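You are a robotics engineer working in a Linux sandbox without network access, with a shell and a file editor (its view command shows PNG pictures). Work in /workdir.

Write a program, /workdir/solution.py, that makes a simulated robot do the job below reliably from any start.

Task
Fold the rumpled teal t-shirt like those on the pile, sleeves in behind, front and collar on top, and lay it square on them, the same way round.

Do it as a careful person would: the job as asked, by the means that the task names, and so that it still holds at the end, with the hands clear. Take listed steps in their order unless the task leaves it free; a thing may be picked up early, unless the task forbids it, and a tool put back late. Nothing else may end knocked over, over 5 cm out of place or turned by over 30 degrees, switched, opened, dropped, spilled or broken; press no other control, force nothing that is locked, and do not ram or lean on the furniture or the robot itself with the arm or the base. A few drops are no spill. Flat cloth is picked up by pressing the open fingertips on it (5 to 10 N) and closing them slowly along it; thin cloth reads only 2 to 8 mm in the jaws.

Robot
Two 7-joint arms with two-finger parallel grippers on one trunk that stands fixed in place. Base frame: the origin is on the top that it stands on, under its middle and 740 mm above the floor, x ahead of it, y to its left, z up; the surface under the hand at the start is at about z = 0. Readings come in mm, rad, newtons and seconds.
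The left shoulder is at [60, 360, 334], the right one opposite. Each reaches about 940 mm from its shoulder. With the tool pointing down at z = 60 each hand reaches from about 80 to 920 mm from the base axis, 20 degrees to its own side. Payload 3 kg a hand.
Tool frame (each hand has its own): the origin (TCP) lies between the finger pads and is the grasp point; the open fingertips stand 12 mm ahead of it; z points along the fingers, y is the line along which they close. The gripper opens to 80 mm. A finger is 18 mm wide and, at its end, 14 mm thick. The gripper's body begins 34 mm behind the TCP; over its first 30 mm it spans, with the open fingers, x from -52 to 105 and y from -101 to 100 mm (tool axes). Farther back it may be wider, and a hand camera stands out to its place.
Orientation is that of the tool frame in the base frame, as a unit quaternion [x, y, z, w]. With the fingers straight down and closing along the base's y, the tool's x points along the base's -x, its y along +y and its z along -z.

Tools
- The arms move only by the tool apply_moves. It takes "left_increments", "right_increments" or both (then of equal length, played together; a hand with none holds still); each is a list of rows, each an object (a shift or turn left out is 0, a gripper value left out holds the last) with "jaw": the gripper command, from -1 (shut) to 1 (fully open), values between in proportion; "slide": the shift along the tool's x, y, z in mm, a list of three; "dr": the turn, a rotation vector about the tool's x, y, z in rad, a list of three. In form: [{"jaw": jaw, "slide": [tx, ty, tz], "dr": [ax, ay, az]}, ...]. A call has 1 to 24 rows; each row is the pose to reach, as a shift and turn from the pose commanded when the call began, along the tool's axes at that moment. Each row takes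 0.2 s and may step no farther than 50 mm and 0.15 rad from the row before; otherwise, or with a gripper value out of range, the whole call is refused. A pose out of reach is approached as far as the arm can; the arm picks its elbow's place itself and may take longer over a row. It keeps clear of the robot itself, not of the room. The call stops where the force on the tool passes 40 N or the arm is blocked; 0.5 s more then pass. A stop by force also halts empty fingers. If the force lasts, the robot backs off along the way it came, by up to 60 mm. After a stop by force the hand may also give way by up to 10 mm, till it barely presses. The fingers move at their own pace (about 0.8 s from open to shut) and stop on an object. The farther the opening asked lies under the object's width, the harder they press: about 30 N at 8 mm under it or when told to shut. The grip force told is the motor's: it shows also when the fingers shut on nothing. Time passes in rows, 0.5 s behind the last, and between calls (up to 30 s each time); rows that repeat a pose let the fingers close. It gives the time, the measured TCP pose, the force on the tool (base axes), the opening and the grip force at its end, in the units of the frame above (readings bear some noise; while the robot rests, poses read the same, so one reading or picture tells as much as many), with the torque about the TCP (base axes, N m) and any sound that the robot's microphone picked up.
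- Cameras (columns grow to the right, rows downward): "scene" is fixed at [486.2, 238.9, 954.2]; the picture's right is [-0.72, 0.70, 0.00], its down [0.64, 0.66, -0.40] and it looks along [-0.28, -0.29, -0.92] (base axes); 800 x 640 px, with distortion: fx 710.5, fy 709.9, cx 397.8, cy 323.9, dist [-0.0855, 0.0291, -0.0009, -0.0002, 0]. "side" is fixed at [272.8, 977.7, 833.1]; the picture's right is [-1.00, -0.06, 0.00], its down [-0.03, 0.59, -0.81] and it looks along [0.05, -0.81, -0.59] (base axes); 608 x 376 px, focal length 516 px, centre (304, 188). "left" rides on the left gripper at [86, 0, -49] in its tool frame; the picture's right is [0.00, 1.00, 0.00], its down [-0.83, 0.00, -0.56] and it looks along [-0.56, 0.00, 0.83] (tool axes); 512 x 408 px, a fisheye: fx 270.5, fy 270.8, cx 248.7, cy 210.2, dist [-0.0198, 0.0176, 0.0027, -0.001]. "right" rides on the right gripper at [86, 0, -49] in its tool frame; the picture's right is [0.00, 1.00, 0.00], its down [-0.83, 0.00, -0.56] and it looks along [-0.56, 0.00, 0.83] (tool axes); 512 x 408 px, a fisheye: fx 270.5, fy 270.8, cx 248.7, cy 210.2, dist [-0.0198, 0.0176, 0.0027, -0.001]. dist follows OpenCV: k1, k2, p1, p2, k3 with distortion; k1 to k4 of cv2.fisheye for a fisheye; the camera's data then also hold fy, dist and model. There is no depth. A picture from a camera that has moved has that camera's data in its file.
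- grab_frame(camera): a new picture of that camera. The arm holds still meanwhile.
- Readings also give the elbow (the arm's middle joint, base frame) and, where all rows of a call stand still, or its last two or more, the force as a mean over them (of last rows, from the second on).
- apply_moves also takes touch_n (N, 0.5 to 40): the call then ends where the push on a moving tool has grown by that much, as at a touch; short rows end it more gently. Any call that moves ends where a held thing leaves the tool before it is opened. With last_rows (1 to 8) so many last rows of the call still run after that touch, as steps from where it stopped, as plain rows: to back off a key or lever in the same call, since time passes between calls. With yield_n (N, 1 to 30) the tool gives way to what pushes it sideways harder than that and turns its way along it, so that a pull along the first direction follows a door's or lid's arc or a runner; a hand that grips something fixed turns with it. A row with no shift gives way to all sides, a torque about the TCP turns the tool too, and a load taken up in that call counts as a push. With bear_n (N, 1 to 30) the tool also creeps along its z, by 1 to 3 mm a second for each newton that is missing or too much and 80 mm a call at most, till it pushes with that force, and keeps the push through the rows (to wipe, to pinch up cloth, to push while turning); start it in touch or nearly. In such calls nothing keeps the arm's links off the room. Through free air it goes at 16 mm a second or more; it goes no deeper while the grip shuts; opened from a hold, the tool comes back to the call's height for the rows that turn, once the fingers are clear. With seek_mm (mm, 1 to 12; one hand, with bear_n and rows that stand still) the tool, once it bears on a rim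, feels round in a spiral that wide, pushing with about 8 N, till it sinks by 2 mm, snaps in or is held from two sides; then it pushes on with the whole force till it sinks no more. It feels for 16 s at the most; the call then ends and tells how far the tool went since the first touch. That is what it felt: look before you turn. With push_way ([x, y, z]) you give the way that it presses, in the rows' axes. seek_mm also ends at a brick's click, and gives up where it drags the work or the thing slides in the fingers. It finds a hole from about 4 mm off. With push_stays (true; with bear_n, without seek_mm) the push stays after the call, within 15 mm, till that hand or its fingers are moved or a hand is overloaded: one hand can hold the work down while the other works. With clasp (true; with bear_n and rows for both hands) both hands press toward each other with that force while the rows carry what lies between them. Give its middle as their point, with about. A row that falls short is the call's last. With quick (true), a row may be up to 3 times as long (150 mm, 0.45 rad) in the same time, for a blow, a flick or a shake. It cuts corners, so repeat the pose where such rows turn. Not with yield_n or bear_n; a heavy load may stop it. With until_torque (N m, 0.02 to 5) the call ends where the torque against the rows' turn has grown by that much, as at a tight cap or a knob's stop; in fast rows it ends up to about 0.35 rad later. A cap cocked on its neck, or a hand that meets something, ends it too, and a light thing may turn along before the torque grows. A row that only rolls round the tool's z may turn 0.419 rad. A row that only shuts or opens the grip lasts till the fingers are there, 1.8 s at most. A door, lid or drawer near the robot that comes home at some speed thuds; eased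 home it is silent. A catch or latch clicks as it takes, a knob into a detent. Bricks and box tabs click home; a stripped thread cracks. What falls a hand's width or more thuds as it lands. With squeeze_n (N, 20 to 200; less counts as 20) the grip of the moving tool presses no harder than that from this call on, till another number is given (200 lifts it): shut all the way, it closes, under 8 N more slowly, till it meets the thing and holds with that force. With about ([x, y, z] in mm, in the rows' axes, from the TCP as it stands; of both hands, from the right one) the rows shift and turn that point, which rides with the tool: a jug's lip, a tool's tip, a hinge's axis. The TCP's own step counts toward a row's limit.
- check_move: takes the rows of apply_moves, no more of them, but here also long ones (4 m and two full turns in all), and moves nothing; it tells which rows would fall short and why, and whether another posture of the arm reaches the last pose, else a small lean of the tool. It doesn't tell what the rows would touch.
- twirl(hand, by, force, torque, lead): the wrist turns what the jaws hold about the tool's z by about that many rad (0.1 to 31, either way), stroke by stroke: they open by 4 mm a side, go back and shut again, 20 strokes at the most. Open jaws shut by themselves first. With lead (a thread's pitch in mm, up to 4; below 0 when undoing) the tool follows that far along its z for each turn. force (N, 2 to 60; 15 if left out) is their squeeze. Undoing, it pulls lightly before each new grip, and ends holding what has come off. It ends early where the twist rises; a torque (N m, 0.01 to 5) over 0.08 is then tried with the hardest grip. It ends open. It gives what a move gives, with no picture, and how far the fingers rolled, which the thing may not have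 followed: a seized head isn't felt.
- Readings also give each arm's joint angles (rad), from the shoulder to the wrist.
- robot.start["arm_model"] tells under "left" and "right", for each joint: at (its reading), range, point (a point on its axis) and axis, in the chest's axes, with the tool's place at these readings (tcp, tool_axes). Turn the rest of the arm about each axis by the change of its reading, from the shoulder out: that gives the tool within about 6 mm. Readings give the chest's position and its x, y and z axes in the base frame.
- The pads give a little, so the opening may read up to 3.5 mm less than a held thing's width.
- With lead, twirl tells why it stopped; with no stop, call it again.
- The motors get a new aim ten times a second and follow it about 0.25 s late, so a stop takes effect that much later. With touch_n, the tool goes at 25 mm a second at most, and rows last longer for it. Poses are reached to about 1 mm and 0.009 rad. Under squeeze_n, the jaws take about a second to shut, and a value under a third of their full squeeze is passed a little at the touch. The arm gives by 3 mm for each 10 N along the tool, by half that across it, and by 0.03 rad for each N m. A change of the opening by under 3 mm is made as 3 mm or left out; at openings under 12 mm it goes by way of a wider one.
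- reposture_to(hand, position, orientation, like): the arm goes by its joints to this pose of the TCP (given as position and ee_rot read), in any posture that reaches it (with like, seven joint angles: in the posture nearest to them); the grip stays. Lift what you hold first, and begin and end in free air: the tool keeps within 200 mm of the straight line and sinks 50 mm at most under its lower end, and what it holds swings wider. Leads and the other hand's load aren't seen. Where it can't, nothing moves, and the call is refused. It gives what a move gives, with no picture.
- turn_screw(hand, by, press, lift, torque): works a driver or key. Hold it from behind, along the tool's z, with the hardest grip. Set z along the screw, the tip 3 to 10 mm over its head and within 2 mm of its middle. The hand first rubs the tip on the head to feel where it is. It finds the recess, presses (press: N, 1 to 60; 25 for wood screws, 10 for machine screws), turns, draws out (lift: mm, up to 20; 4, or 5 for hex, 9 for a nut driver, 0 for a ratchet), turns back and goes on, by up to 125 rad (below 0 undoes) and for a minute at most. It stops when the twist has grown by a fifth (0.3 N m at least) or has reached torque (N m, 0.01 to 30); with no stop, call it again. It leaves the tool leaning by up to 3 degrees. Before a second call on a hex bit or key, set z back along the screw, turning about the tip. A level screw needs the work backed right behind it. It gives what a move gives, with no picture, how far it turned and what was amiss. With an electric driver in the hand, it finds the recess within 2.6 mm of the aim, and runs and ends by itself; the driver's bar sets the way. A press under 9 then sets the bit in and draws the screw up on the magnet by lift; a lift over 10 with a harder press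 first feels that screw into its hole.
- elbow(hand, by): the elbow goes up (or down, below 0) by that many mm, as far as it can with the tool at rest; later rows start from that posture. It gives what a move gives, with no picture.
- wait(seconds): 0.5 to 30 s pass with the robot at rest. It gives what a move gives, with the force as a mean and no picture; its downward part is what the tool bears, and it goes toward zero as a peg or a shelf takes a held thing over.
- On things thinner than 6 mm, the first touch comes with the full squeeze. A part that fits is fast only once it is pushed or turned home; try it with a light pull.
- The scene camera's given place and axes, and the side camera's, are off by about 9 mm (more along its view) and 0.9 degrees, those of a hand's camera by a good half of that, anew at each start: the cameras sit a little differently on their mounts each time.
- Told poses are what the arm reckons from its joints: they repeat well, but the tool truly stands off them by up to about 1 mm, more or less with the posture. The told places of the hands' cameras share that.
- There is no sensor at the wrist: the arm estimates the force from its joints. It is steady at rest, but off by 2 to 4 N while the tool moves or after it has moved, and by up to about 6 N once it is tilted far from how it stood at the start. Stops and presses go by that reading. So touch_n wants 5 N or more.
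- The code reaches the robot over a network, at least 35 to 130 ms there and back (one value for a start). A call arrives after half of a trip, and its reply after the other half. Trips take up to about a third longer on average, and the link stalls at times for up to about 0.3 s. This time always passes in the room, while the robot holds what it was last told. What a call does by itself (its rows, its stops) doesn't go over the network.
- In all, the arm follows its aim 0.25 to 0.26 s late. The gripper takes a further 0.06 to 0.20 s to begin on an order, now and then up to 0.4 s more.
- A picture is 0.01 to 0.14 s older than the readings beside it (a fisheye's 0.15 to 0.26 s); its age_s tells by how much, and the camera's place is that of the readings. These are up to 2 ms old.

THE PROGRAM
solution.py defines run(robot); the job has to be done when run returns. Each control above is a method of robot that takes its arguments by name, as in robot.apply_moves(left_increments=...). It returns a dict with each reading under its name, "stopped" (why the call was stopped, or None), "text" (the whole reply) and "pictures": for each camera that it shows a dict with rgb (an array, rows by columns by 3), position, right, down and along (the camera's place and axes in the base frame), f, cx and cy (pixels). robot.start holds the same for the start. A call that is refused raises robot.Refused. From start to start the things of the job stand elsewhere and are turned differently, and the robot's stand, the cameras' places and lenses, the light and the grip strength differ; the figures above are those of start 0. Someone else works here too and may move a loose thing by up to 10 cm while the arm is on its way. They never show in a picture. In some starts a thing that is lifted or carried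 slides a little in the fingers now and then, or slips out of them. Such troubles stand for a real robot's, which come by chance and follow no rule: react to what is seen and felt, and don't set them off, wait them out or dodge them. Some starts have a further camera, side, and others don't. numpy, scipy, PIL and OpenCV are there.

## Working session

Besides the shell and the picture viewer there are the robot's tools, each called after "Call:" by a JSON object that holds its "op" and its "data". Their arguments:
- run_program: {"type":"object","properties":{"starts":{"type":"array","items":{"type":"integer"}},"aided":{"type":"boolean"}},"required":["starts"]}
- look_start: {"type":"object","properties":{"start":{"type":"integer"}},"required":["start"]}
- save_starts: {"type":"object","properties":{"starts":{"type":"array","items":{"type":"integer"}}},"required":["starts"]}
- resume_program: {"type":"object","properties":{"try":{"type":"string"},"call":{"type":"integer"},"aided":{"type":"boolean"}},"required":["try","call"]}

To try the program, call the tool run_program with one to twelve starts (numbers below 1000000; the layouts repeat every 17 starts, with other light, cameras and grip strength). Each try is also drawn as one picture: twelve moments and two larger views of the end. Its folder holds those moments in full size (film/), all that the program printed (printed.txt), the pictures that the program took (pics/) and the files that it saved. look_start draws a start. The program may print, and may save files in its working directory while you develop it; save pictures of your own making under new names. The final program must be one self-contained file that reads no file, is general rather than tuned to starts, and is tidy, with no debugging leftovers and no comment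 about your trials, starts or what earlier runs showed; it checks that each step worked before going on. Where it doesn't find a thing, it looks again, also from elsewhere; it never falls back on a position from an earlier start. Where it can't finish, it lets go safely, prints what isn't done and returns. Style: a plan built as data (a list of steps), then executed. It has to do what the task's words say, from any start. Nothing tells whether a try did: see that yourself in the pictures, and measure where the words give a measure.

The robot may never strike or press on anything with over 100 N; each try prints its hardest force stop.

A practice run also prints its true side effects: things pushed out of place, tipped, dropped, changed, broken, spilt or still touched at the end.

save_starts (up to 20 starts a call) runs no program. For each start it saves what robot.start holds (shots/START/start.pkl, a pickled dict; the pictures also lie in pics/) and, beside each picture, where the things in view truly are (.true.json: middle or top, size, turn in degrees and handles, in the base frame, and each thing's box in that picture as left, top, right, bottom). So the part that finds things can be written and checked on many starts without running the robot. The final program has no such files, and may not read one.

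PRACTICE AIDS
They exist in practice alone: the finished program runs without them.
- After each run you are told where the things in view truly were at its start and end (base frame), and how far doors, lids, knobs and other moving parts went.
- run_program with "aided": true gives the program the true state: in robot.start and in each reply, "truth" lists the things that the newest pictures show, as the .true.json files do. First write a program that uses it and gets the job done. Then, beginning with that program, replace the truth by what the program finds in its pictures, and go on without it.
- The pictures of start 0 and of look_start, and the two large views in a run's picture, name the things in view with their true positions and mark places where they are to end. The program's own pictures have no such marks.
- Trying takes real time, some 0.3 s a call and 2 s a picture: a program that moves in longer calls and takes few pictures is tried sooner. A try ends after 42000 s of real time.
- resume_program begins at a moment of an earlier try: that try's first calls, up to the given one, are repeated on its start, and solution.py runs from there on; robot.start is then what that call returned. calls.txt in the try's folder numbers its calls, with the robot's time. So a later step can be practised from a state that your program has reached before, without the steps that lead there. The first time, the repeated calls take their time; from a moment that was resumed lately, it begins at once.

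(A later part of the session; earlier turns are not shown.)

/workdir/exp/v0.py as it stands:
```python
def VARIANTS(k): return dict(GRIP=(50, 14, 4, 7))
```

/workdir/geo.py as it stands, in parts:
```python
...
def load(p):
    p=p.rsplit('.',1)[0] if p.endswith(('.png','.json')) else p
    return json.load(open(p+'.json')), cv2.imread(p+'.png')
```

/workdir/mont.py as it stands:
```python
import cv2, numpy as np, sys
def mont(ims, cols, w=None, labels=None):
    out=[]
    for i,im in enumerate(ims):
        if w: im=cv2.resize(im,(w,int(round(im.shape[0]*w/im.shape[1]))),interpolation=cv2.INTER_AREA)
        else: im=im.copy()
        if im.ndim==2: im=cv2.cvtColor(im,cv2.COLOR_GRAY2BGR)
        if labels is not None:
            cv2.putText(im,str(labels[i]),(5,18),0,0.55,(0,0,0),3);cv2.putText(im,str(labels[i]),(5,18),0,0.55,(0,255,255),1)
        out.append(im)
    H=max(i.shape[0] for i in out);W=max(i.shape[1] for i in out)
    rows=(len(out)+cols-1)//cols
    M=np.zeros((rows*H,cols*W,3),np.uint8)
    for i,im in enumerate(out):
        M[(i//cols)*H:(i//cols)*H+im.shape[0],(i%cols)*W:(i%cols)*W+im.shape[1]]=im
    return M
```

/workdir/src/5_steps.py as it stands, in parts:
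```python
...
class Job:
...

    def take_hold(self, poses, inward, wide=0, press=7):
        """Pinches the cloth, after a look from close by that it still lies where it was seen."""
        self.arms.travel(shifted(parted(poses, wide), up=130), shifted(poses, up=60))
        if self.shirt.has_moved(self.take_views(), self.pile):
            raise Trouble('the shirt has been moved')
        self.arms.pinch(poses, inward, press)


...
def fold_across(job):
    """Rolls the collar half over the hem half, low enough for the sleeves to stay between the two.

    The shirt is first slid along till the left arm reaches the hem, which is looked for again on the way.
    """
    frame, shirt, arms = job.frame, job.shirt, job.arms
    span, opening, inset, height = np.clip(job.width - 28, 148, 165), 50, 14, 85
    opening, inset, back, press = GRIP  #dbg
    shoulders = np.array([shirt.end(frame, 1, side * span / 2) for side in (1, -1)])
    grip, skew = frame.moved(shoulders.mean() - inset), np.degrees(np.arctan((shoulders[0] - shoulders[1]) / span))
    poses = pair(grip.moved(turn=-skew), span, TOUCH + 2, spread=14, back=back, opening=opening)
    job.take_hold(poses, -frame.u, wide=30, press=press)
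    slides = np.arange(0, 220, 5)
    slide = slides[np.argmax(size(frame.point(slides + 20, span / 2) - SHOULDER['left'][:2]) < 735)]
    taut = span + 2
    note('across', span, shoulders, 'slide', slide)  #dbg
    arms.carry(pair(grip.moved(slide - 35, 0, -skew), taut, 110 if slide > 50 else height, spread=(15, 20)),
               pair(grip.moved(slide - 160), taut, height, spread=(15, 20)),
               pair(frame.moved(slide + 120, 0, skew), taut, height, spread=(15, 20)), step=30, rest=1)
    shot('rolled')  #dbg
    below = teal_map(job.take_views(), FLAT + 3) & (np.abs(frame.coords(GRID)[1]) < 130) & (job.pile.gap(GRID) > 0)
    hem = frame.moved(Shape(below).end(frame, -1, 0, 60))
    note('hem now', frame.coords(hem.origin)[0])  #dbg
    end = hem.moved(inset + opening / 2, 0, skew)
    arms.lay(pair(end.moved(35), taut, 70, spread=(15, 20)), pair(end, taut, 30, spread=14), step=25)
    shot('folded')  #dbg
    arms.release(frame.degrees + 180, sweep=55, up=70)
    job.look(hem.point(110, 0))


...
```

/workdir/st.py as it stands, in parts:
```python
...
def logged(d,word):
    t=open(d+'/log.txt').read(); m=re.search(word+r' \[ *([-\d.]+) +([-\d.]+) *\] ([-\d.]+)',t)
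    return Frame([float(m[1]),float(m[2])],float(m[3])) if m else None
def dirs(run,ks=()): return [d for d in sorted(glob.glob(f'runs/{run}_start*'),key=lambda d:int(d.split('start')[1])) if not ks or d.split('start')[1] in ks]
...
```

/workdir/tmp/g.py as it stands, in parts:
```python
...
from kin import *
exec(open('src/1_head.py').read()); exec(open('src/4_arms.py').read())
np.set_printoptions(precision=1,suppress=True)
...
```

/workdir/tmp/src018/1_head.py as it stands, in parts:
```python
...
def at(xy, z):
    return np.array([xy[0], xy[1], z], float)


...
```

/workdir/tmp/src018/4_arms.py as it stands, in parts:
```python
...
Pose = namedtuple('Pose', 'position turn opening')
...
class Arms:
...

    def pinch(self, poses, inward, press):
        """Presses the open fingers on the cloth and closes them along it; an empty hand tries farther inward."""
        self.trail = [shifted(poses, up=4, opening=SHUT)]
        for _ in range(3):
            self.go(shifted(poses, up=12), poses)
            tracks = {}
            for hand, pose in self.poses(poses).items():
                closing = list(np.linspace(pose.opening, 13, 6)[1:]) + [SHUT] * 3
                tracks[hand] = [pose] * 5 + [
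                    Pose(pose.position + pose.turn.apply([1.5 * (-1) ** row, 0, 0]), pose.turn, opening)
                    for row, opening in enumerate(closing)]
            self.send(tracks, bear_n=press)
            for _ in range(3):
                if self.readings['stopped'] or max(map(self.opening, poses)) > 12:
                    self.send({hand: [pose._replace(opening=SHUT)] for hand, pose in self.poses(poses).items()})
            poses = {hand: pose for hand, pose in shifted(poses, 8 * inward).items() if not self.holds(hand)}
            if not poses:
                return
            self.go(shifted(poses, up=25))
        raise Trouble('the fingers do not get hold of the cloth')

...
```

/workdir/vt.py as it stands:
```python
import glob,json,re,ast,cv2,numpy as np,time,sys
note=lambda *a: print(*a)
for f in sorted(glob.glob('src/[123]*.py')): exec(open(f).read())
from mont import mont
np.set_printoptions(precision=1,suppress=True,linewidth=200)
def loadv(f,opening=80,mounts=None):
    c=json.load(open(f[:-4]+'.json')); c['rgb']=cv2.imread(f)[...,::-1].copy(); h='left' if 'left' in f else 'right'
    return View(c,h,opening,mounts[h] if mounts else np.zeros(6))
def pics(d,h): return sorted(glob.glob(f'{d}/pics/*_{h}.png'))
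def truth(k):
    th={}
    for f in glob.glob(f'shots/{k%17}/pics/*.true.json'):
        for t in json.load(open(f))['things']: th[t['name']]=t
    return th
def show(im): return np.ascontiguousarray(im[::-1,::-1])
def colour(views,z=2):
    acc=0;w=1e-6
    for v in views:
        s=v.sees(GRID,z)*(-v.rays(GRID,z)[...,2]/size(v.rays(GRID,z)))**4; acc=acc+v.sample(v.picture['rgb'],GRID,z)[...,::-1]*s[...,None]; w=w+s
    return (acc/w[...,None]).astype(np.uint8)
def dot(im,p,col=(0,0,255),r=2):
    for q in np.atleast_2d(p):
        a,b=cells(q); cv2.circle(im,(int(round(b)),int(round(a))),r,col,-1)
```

View /workdir/tmp/s_packet.png

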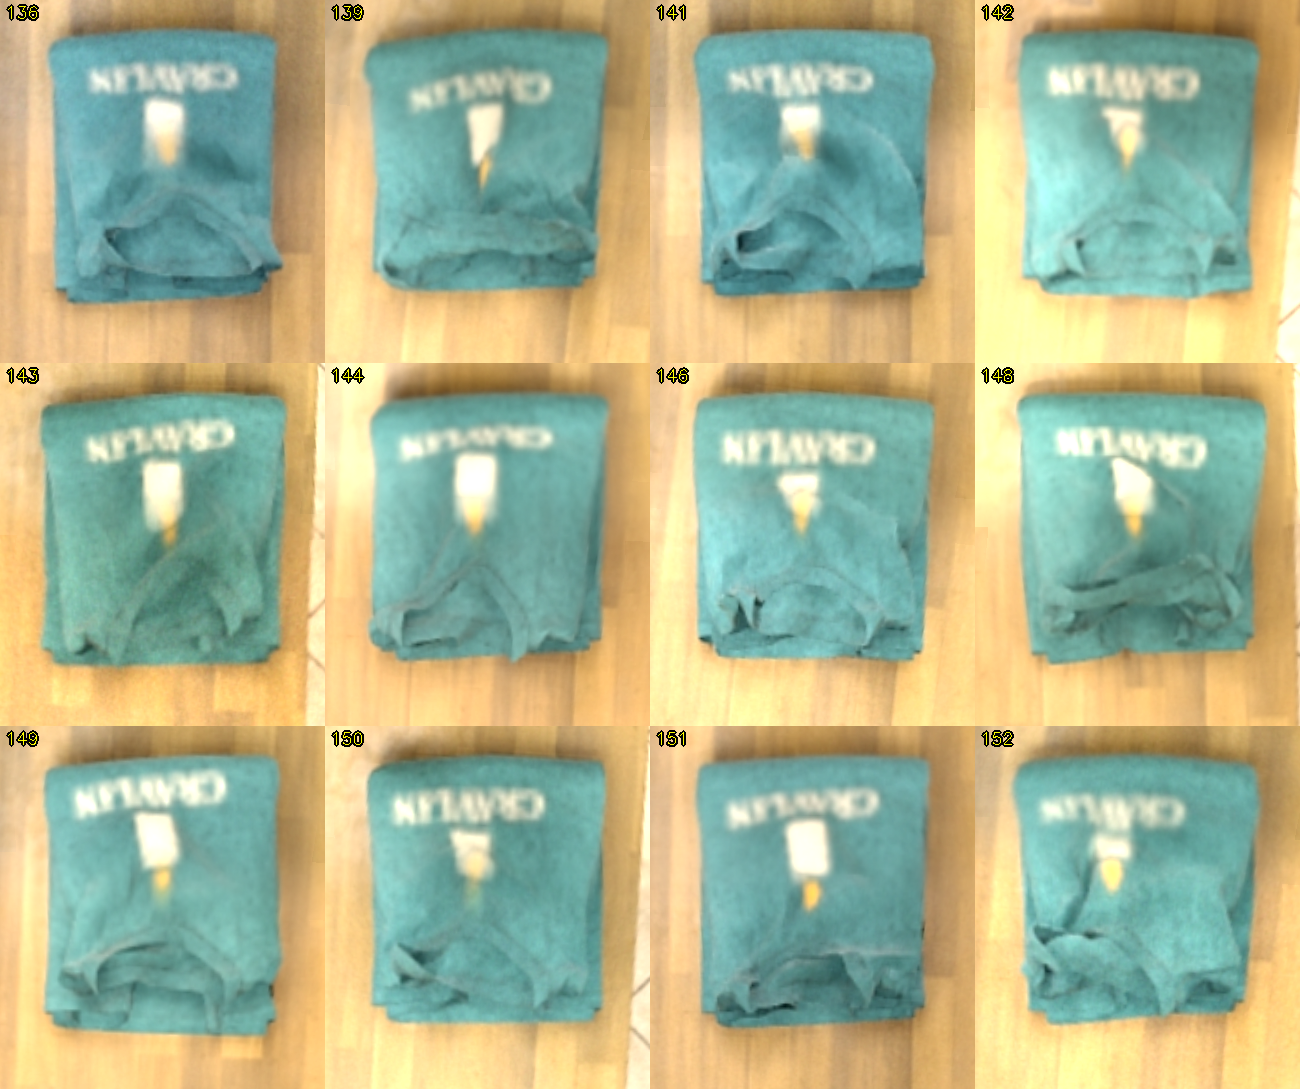

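View /workdir/tmp/s_end.png

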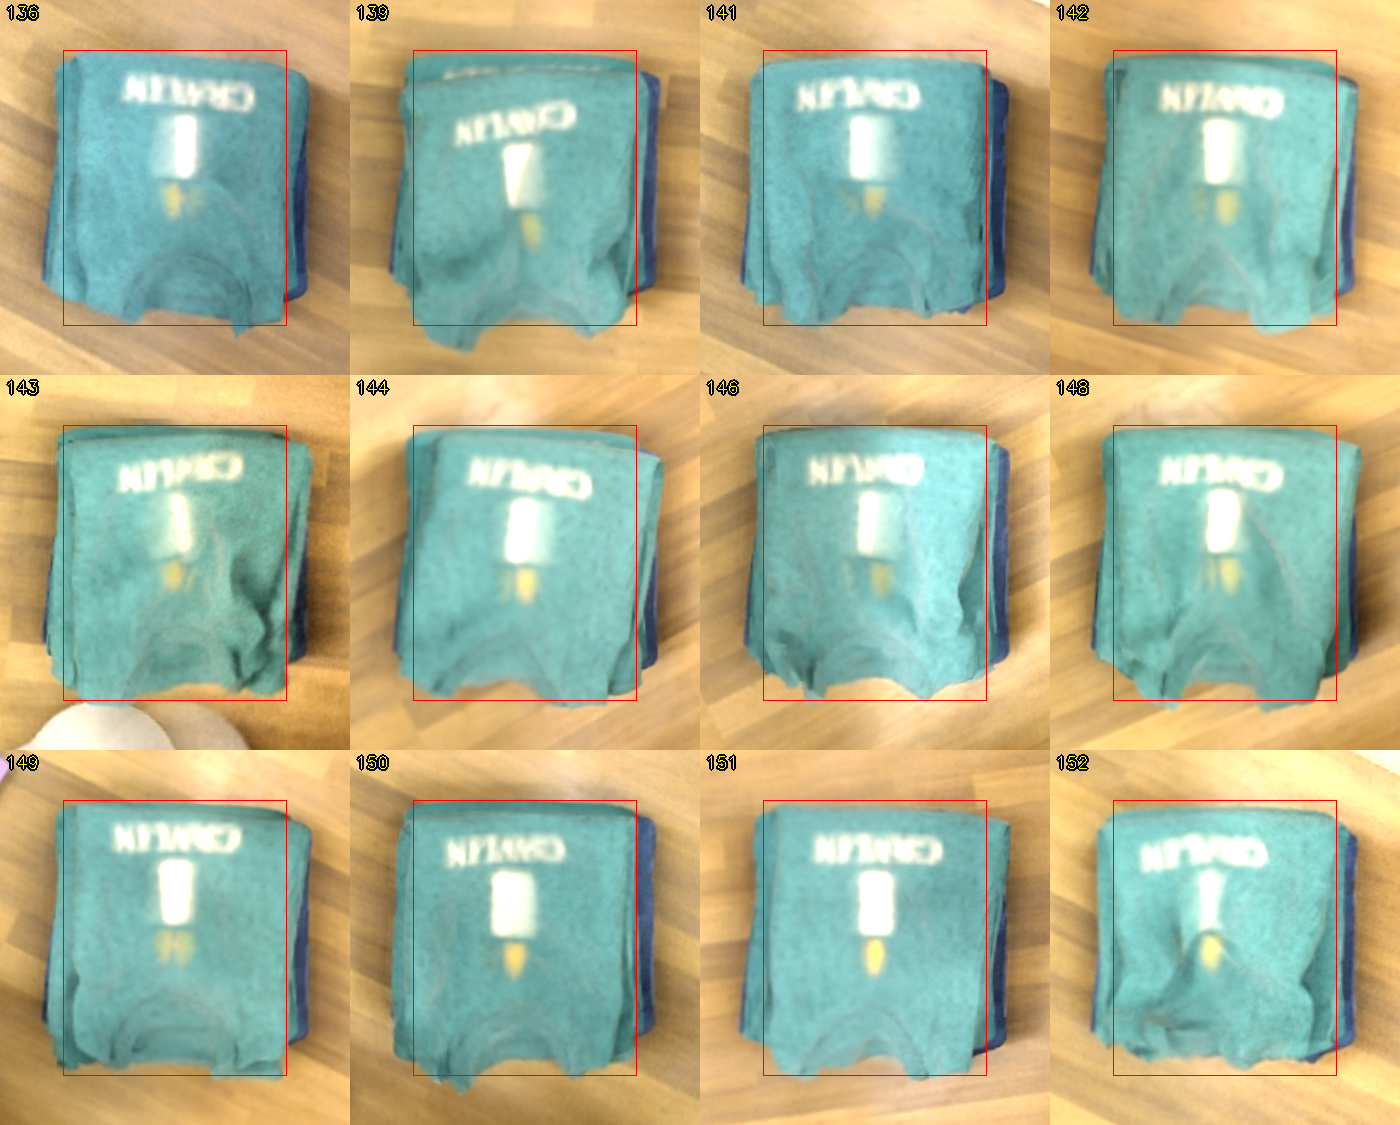

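```bash
cd /workdir
for d in runs/01[0-7]_start*; do grep -H VERDICT $d/log.txt 2>/dev/null| sed 's#runs/##; s#/log.txt:VERDICT##' | cut -c1-110; done; grep -h VERDICT runs/019*/log.txt | sed 's/.*own//'; python - <<'E'
import json,glob
f=sorted(glob.glob('start0/pics/*.true.json')+glob.glob('shots/*/pics/*scene.true.json'))[0]
T=json.load(open(f)); T=T['things'] if isinstance(T,dict) else T
for t in T:
    if 'shirt' in t['name']: print(t)
E
```

```text
010_start70 centre [16, -8] turn -2.6 box [192. 187.] top 82.0 neck [-81, -11] 58.0 own [[-95, -45], [-92, 20]
010_start71 centre [25, -4] turn -0.7 box [188. 185.] top 85.0 neck [-81, -18] 45.0 own [[-68, -30], [-63, 30]
010_start72 centre [17, -4] turn 4.3 box [187. 189.] top 78.0 neck [-84, 3] 59.0 own [[-80, -47], [-83, 23], [
010_start73 centre [12, 3] turn 7.2 box [185. 186.] top 90.0 neck [-86, 6] 52.0 own [[-88, -40], [-103, 29], [
010_start74 centre [16, -5] turn 0.7 box [191. 192.] top 80.0 neck [-87, -13] 50.0 own [[-87, -55], [-84, 31],
010_start75 centre [10, -6] turn 1.5 box [193. 182.] top 81.0 neck [-86, 14] 60.0 own [[-94, -56], [-93, 21], 
010_start77 centre [22, 5] turn 2.2 box [175. 198.] top 78.0 neck [-84, -28] 50.0 own [[-74, -34], [-82, 40], 
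010_start78 centre [13, -4] turn -1.1 box [187. 191.] top 80.0 neck [-92, -11] 49.0 own [[-79, -31], [-85, 26]
010_start80 centre [21, -1] turn 16.5 box [185. 161.] top 81.0 neck [-73, -36] 46.0 own [[-62, -71], [-76, 41]
010_start81 centre [16, 12] turn 7.3 box [184. 190.] top 85.0 neck [-83, -3] 53.0 own [[-88, -48], [-101, 33],
010_start82 centre [15, -1] turn 1.8 box [187. 193.] top 77.0 neck [-81, -9] 59.0 own [[-82, -36], [-90, 45], 
010_start83 centre [12, -3] turn 5.2 box [179. 175.] top 85.0 neck [-80, -11] 58.0 own [[-90, -39], [-100, 25]
012_start88 centre [7, -3] turn 2.9 box [190. 198.] top 76.0 neck [-100, -6] 43.0 own [[-87, -49], [-89, 19], 
013_start85 centre [5, -1] turn 4.1 box [186. 200.] top 81.0 neck [-93, -16] 56.0 own [[-96, -40], [-104, 29],
014_start94 centre [9, -9] turn -2.9 box [178. 195.] top 86.0 neck [-93, -8] 46.0 own [[-92, -53], [-95, 46], 
015_start88 centre [4, -2] turn 2.9 box [190. 193.] top 74.0 neck [-99, -4] 46.0 own [[-84, -51], [-90, 18], [
016_start85 centre [2, 6] turn 2.3 box [186. 185.] top 78.0 neck [-99, -9] 58.0 own [[-97, -24], [-97, 32], [-
017_start112 centre [19, 1] turn 3.9 box [176. 173.] top 90.0 neck [-60, 8] 62.0 own [[-70, -45], [-82, 15], [
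017_start116 centre [1, 7] turn -0.8 box [188. 181.] top 81.0 neck [-100, 2] 46.0 own [[-99, -59], [-93, 48], 
 [[-98, -15], [-97, 45], [3, -66], [-15, -5]] open 0.27
 [[-96, -42], [-94, 19], [-38, -35], [6, -35]] open 0.26
 [[-95, -47], [-99, 26], [-6, -55], [-1, 12]] open 0.26
 [[-104, -49], [-88, 27], [-24, -44], [8, 2]] open 0.26
 [[-98, -40], [-104, 45], [-20, -49], [35, 19]] open 0.27
 [[-102, -44], [-96, 22], [-43, -46], [1, -26]] open 0.27
 [[-99, -50], [-87, 19], [0, -45], [15, -3]] open 0.26
 [[-92, -44], [-93, 39], [-15, -55], [5, -13]] open 0.27
 [[-113, -40], [-102, 39], [-5, -61], [7, 9]] open 0.28
 [[-99, -51], [-96, 35], [-20, -46], [8, 28]] open 0.27
 [[-95, -44], [-95, 17], [-20, -67], [-15, 42]] open 0.26
 [[-92, -43], [-96, 33], [-22, -50], [-14, 30]] open 0.26
{'name': 'teal t-shirt', 'centre': [337.0, -287.0, 11.0], 'corners': [[544.0, -374.0, 11.0], [448.0, -151.0, 19.0], [198.0, -192.0, 4.0], [232.0, -422.0, 24.0]], 'top_z': 45.0, 'own_corners': [[394.0, -145.0, 2.0], [542.0, -366.0, 2.0], [263.0, -436.0, 3.0], [280.0, -98.0, 1.0]], 'lies_open': 0.55, 'neck': [219.0, -310.0, 3.0], 'box': [87, 176, 338, 383]}
{'name': 'folded teal t-shirt', 'centre': [388.0, 212.0, 31.0], 'size': [189.0, 229.0, 21.0], 'yaw': 118.0, 'tilt': 0, 'foot_top_z': [21.0, 42.0], 'box': [360, 457, 532, 645]}
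{'name': 'folded blue t-shirt', 'centre': [382.0, 207.0, 10.0], 'size': [189.0, 229.0, 21.0], 'yaw': 115.0, 'tilt': 0, 'foot_top_z': [-2.0, 22.0], 'box': [359, 456, 481, 579]}
```

```bash
cd /workdir && cat > tmp/y.py <<'E'
import sys,glob,cv2,numpy as np,os,json,re
sys.path.insert(0,'.')
from mont import mont
from st import dirs,logged
ims=[];lab=[]
for d in dirs(sys.argv[1],sys.argv[3:]):
    fs=sorted(glob.glob(d+'/pics/*_'+sys.argv[2]+'.png'))
    if len(fs)<2: continue
    f=fs[-1]; c=json.load(open(f[:-4]+'.json')); im=cv2.imread(f); F=logged(d,'pile')
    r=np.r_[F.origin,50]-c['position']; z=r@c['along']; u=c['cx']+c['f']*(r@c['right'])/z; v=c['cy']+c['f']*(r@c['down'])/z
    w=c['f']*170/z; M=np.array([[250/w,0,250-250/w*u],[0,250/w,200-250/w*v]])
    ims.append(np.clip(cv2.warpAffine(im,M,(500,400),flags=cv2.INTER_CUBIC)*1.3,0,255).astype(np.uint8)); lab.append(d.split('start')[1])
cv2.imwrite('tmp/a.png',mont(ims,4,None,lab))
E
python tmp/y.py 018 side; cp tmp/a.png tmp/s1.png; python tmp/y.py 018 scene
```

```text
(no output)
```

View /workdir/tmp/s1.png

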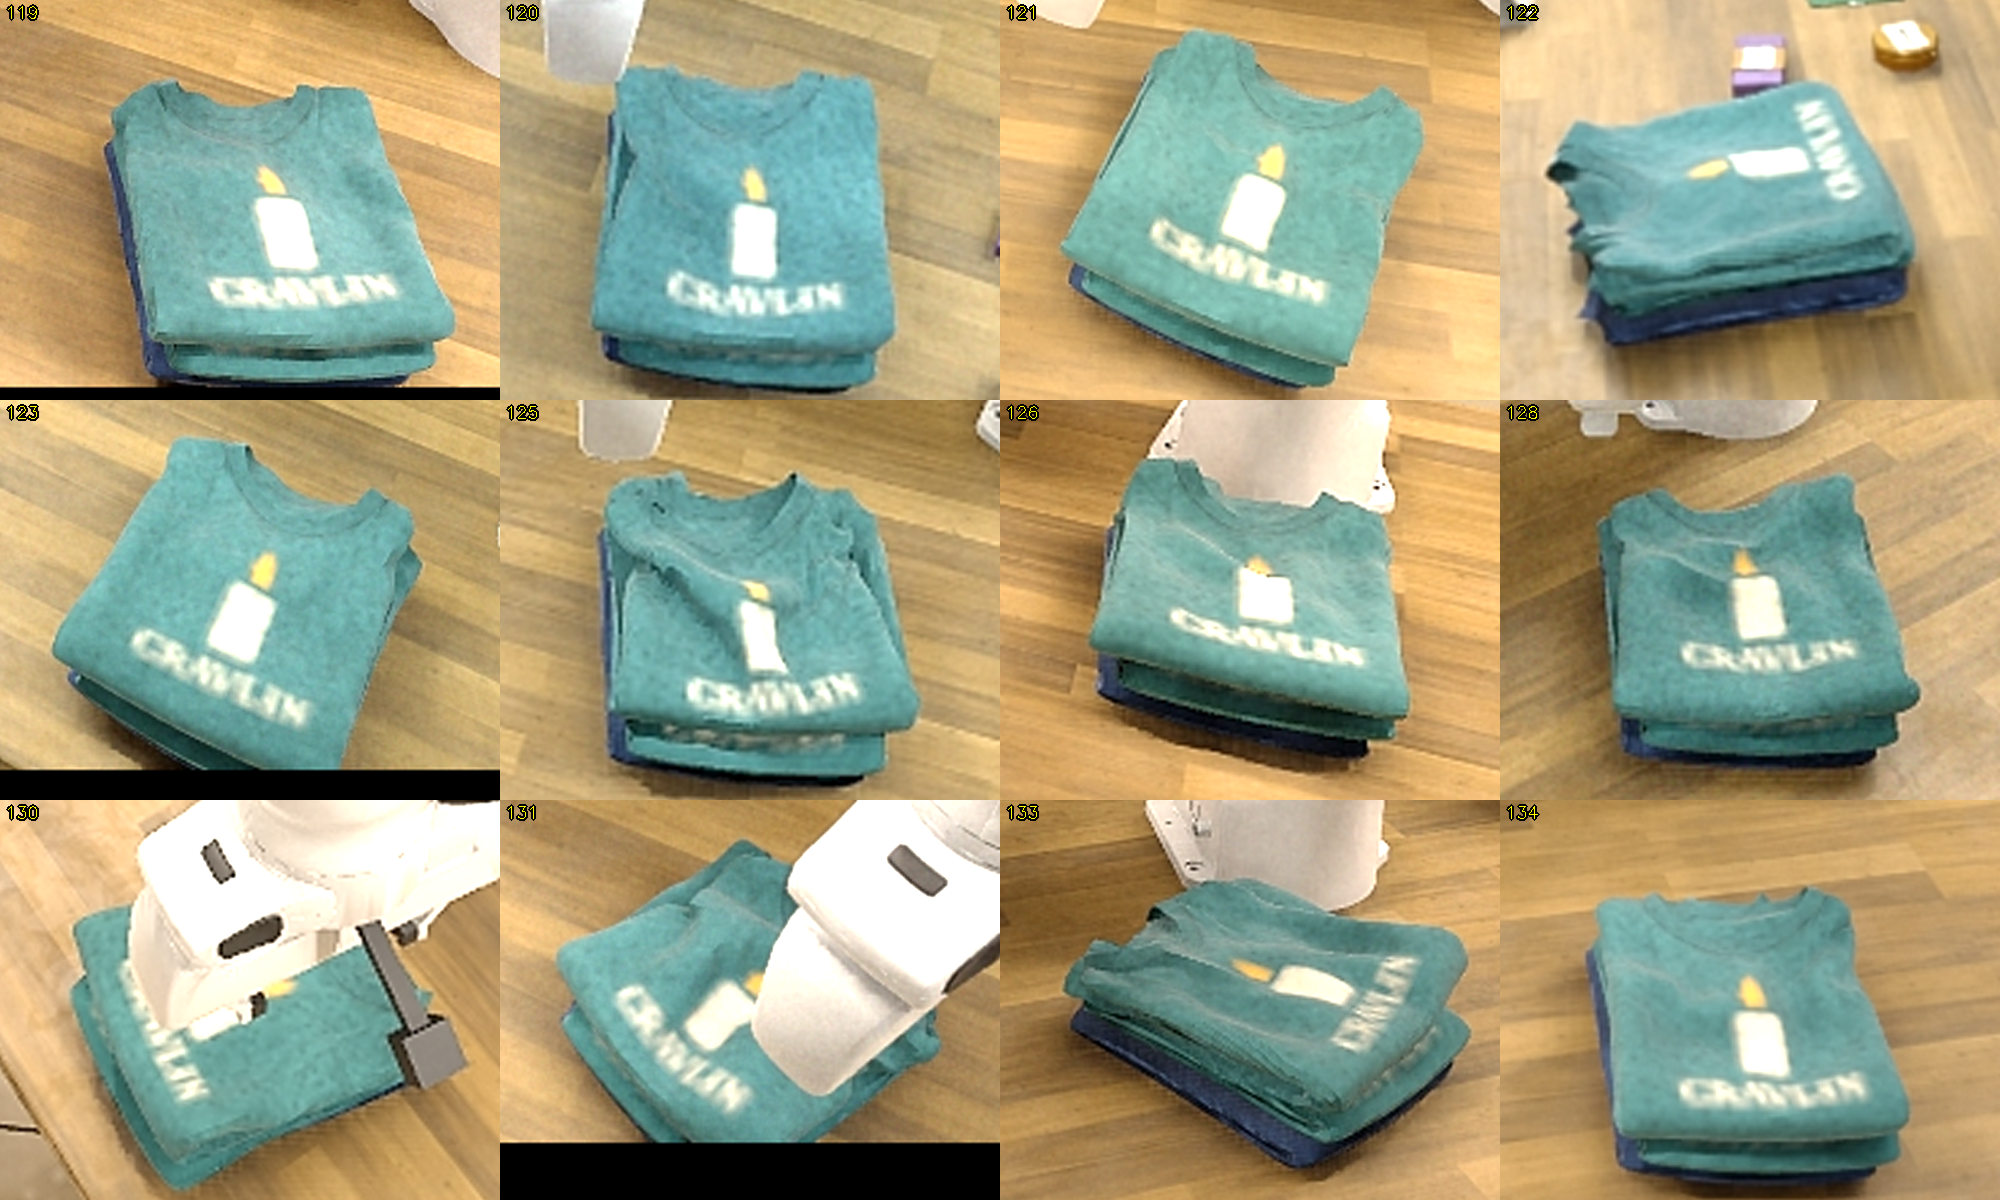

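```bash
cd /workdir && python - <<'E'
p='src/5_steps.py'; s=open(p).read()
s=s.replace("opening, inset, back, press = GRIP  #dbg","opening, inset, back, press, follow = GRIP  #dbg")
s=s.replace("wide=30, press=press)","wide=30, press=press, follow=follow)")
s=s.replace("def take_hold(self, poses, inward, wide=0, press=7):","def take_hold(self, poses, inward, wide=0, press=7, follow=0):")
s=s.replace("self.arms.pinch(poses, inward, press)","self.arms.pinch(poses, inward, press, follow)")
open(p,'w').write(s)
p='src/4_arms.py'; s=open(p).read()
s=s.replace("def pinch(self, poses, inward, press):","def pinch(self, poses, inward, press, follow):")
s=s.replace("Pose(pose.position + pose.turn.apply([1.5 * (-1) ** row, 0, 0]), pose.turn, opening)","Pose(pose.position + pose.turn.apply([1.5 * (-1) ** row, 0, 0]) + at(inward * follow * (pose.opening - opening) / 2, 0), pose.turn, opening)")
open(p,'w').write(s)
E
cat > exp/v6.py <<'E'
def VARIANTS(k): return dict(GRIP=(44, 10, 6, 7, 0.7) if k in (0, 3, 6, 8, 12, 15, 14) else (50, 14, 7, 7, 0))
E
echo "def VARIANTS(k): return dict(GRIP=(50, 14, 4, 7, 0))" > exp/v0.py
./build.sh v6; ./mk_check.sh 6 13
```

```text
The shirt lies folded on the pile. [] arms []
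6 t 99 stage 5 [] arms [('27', -17.0), ('28', -30.0), ('29', -30.0), ('30', -19.0)]
The shirt lies folded on the pile. [] arms []
13 t 99 stage 5 [] arms [('27', -11.0), ('28', -22.0), ('29', -22.0), ('30', -12.0), ('39', -2.0)]
```

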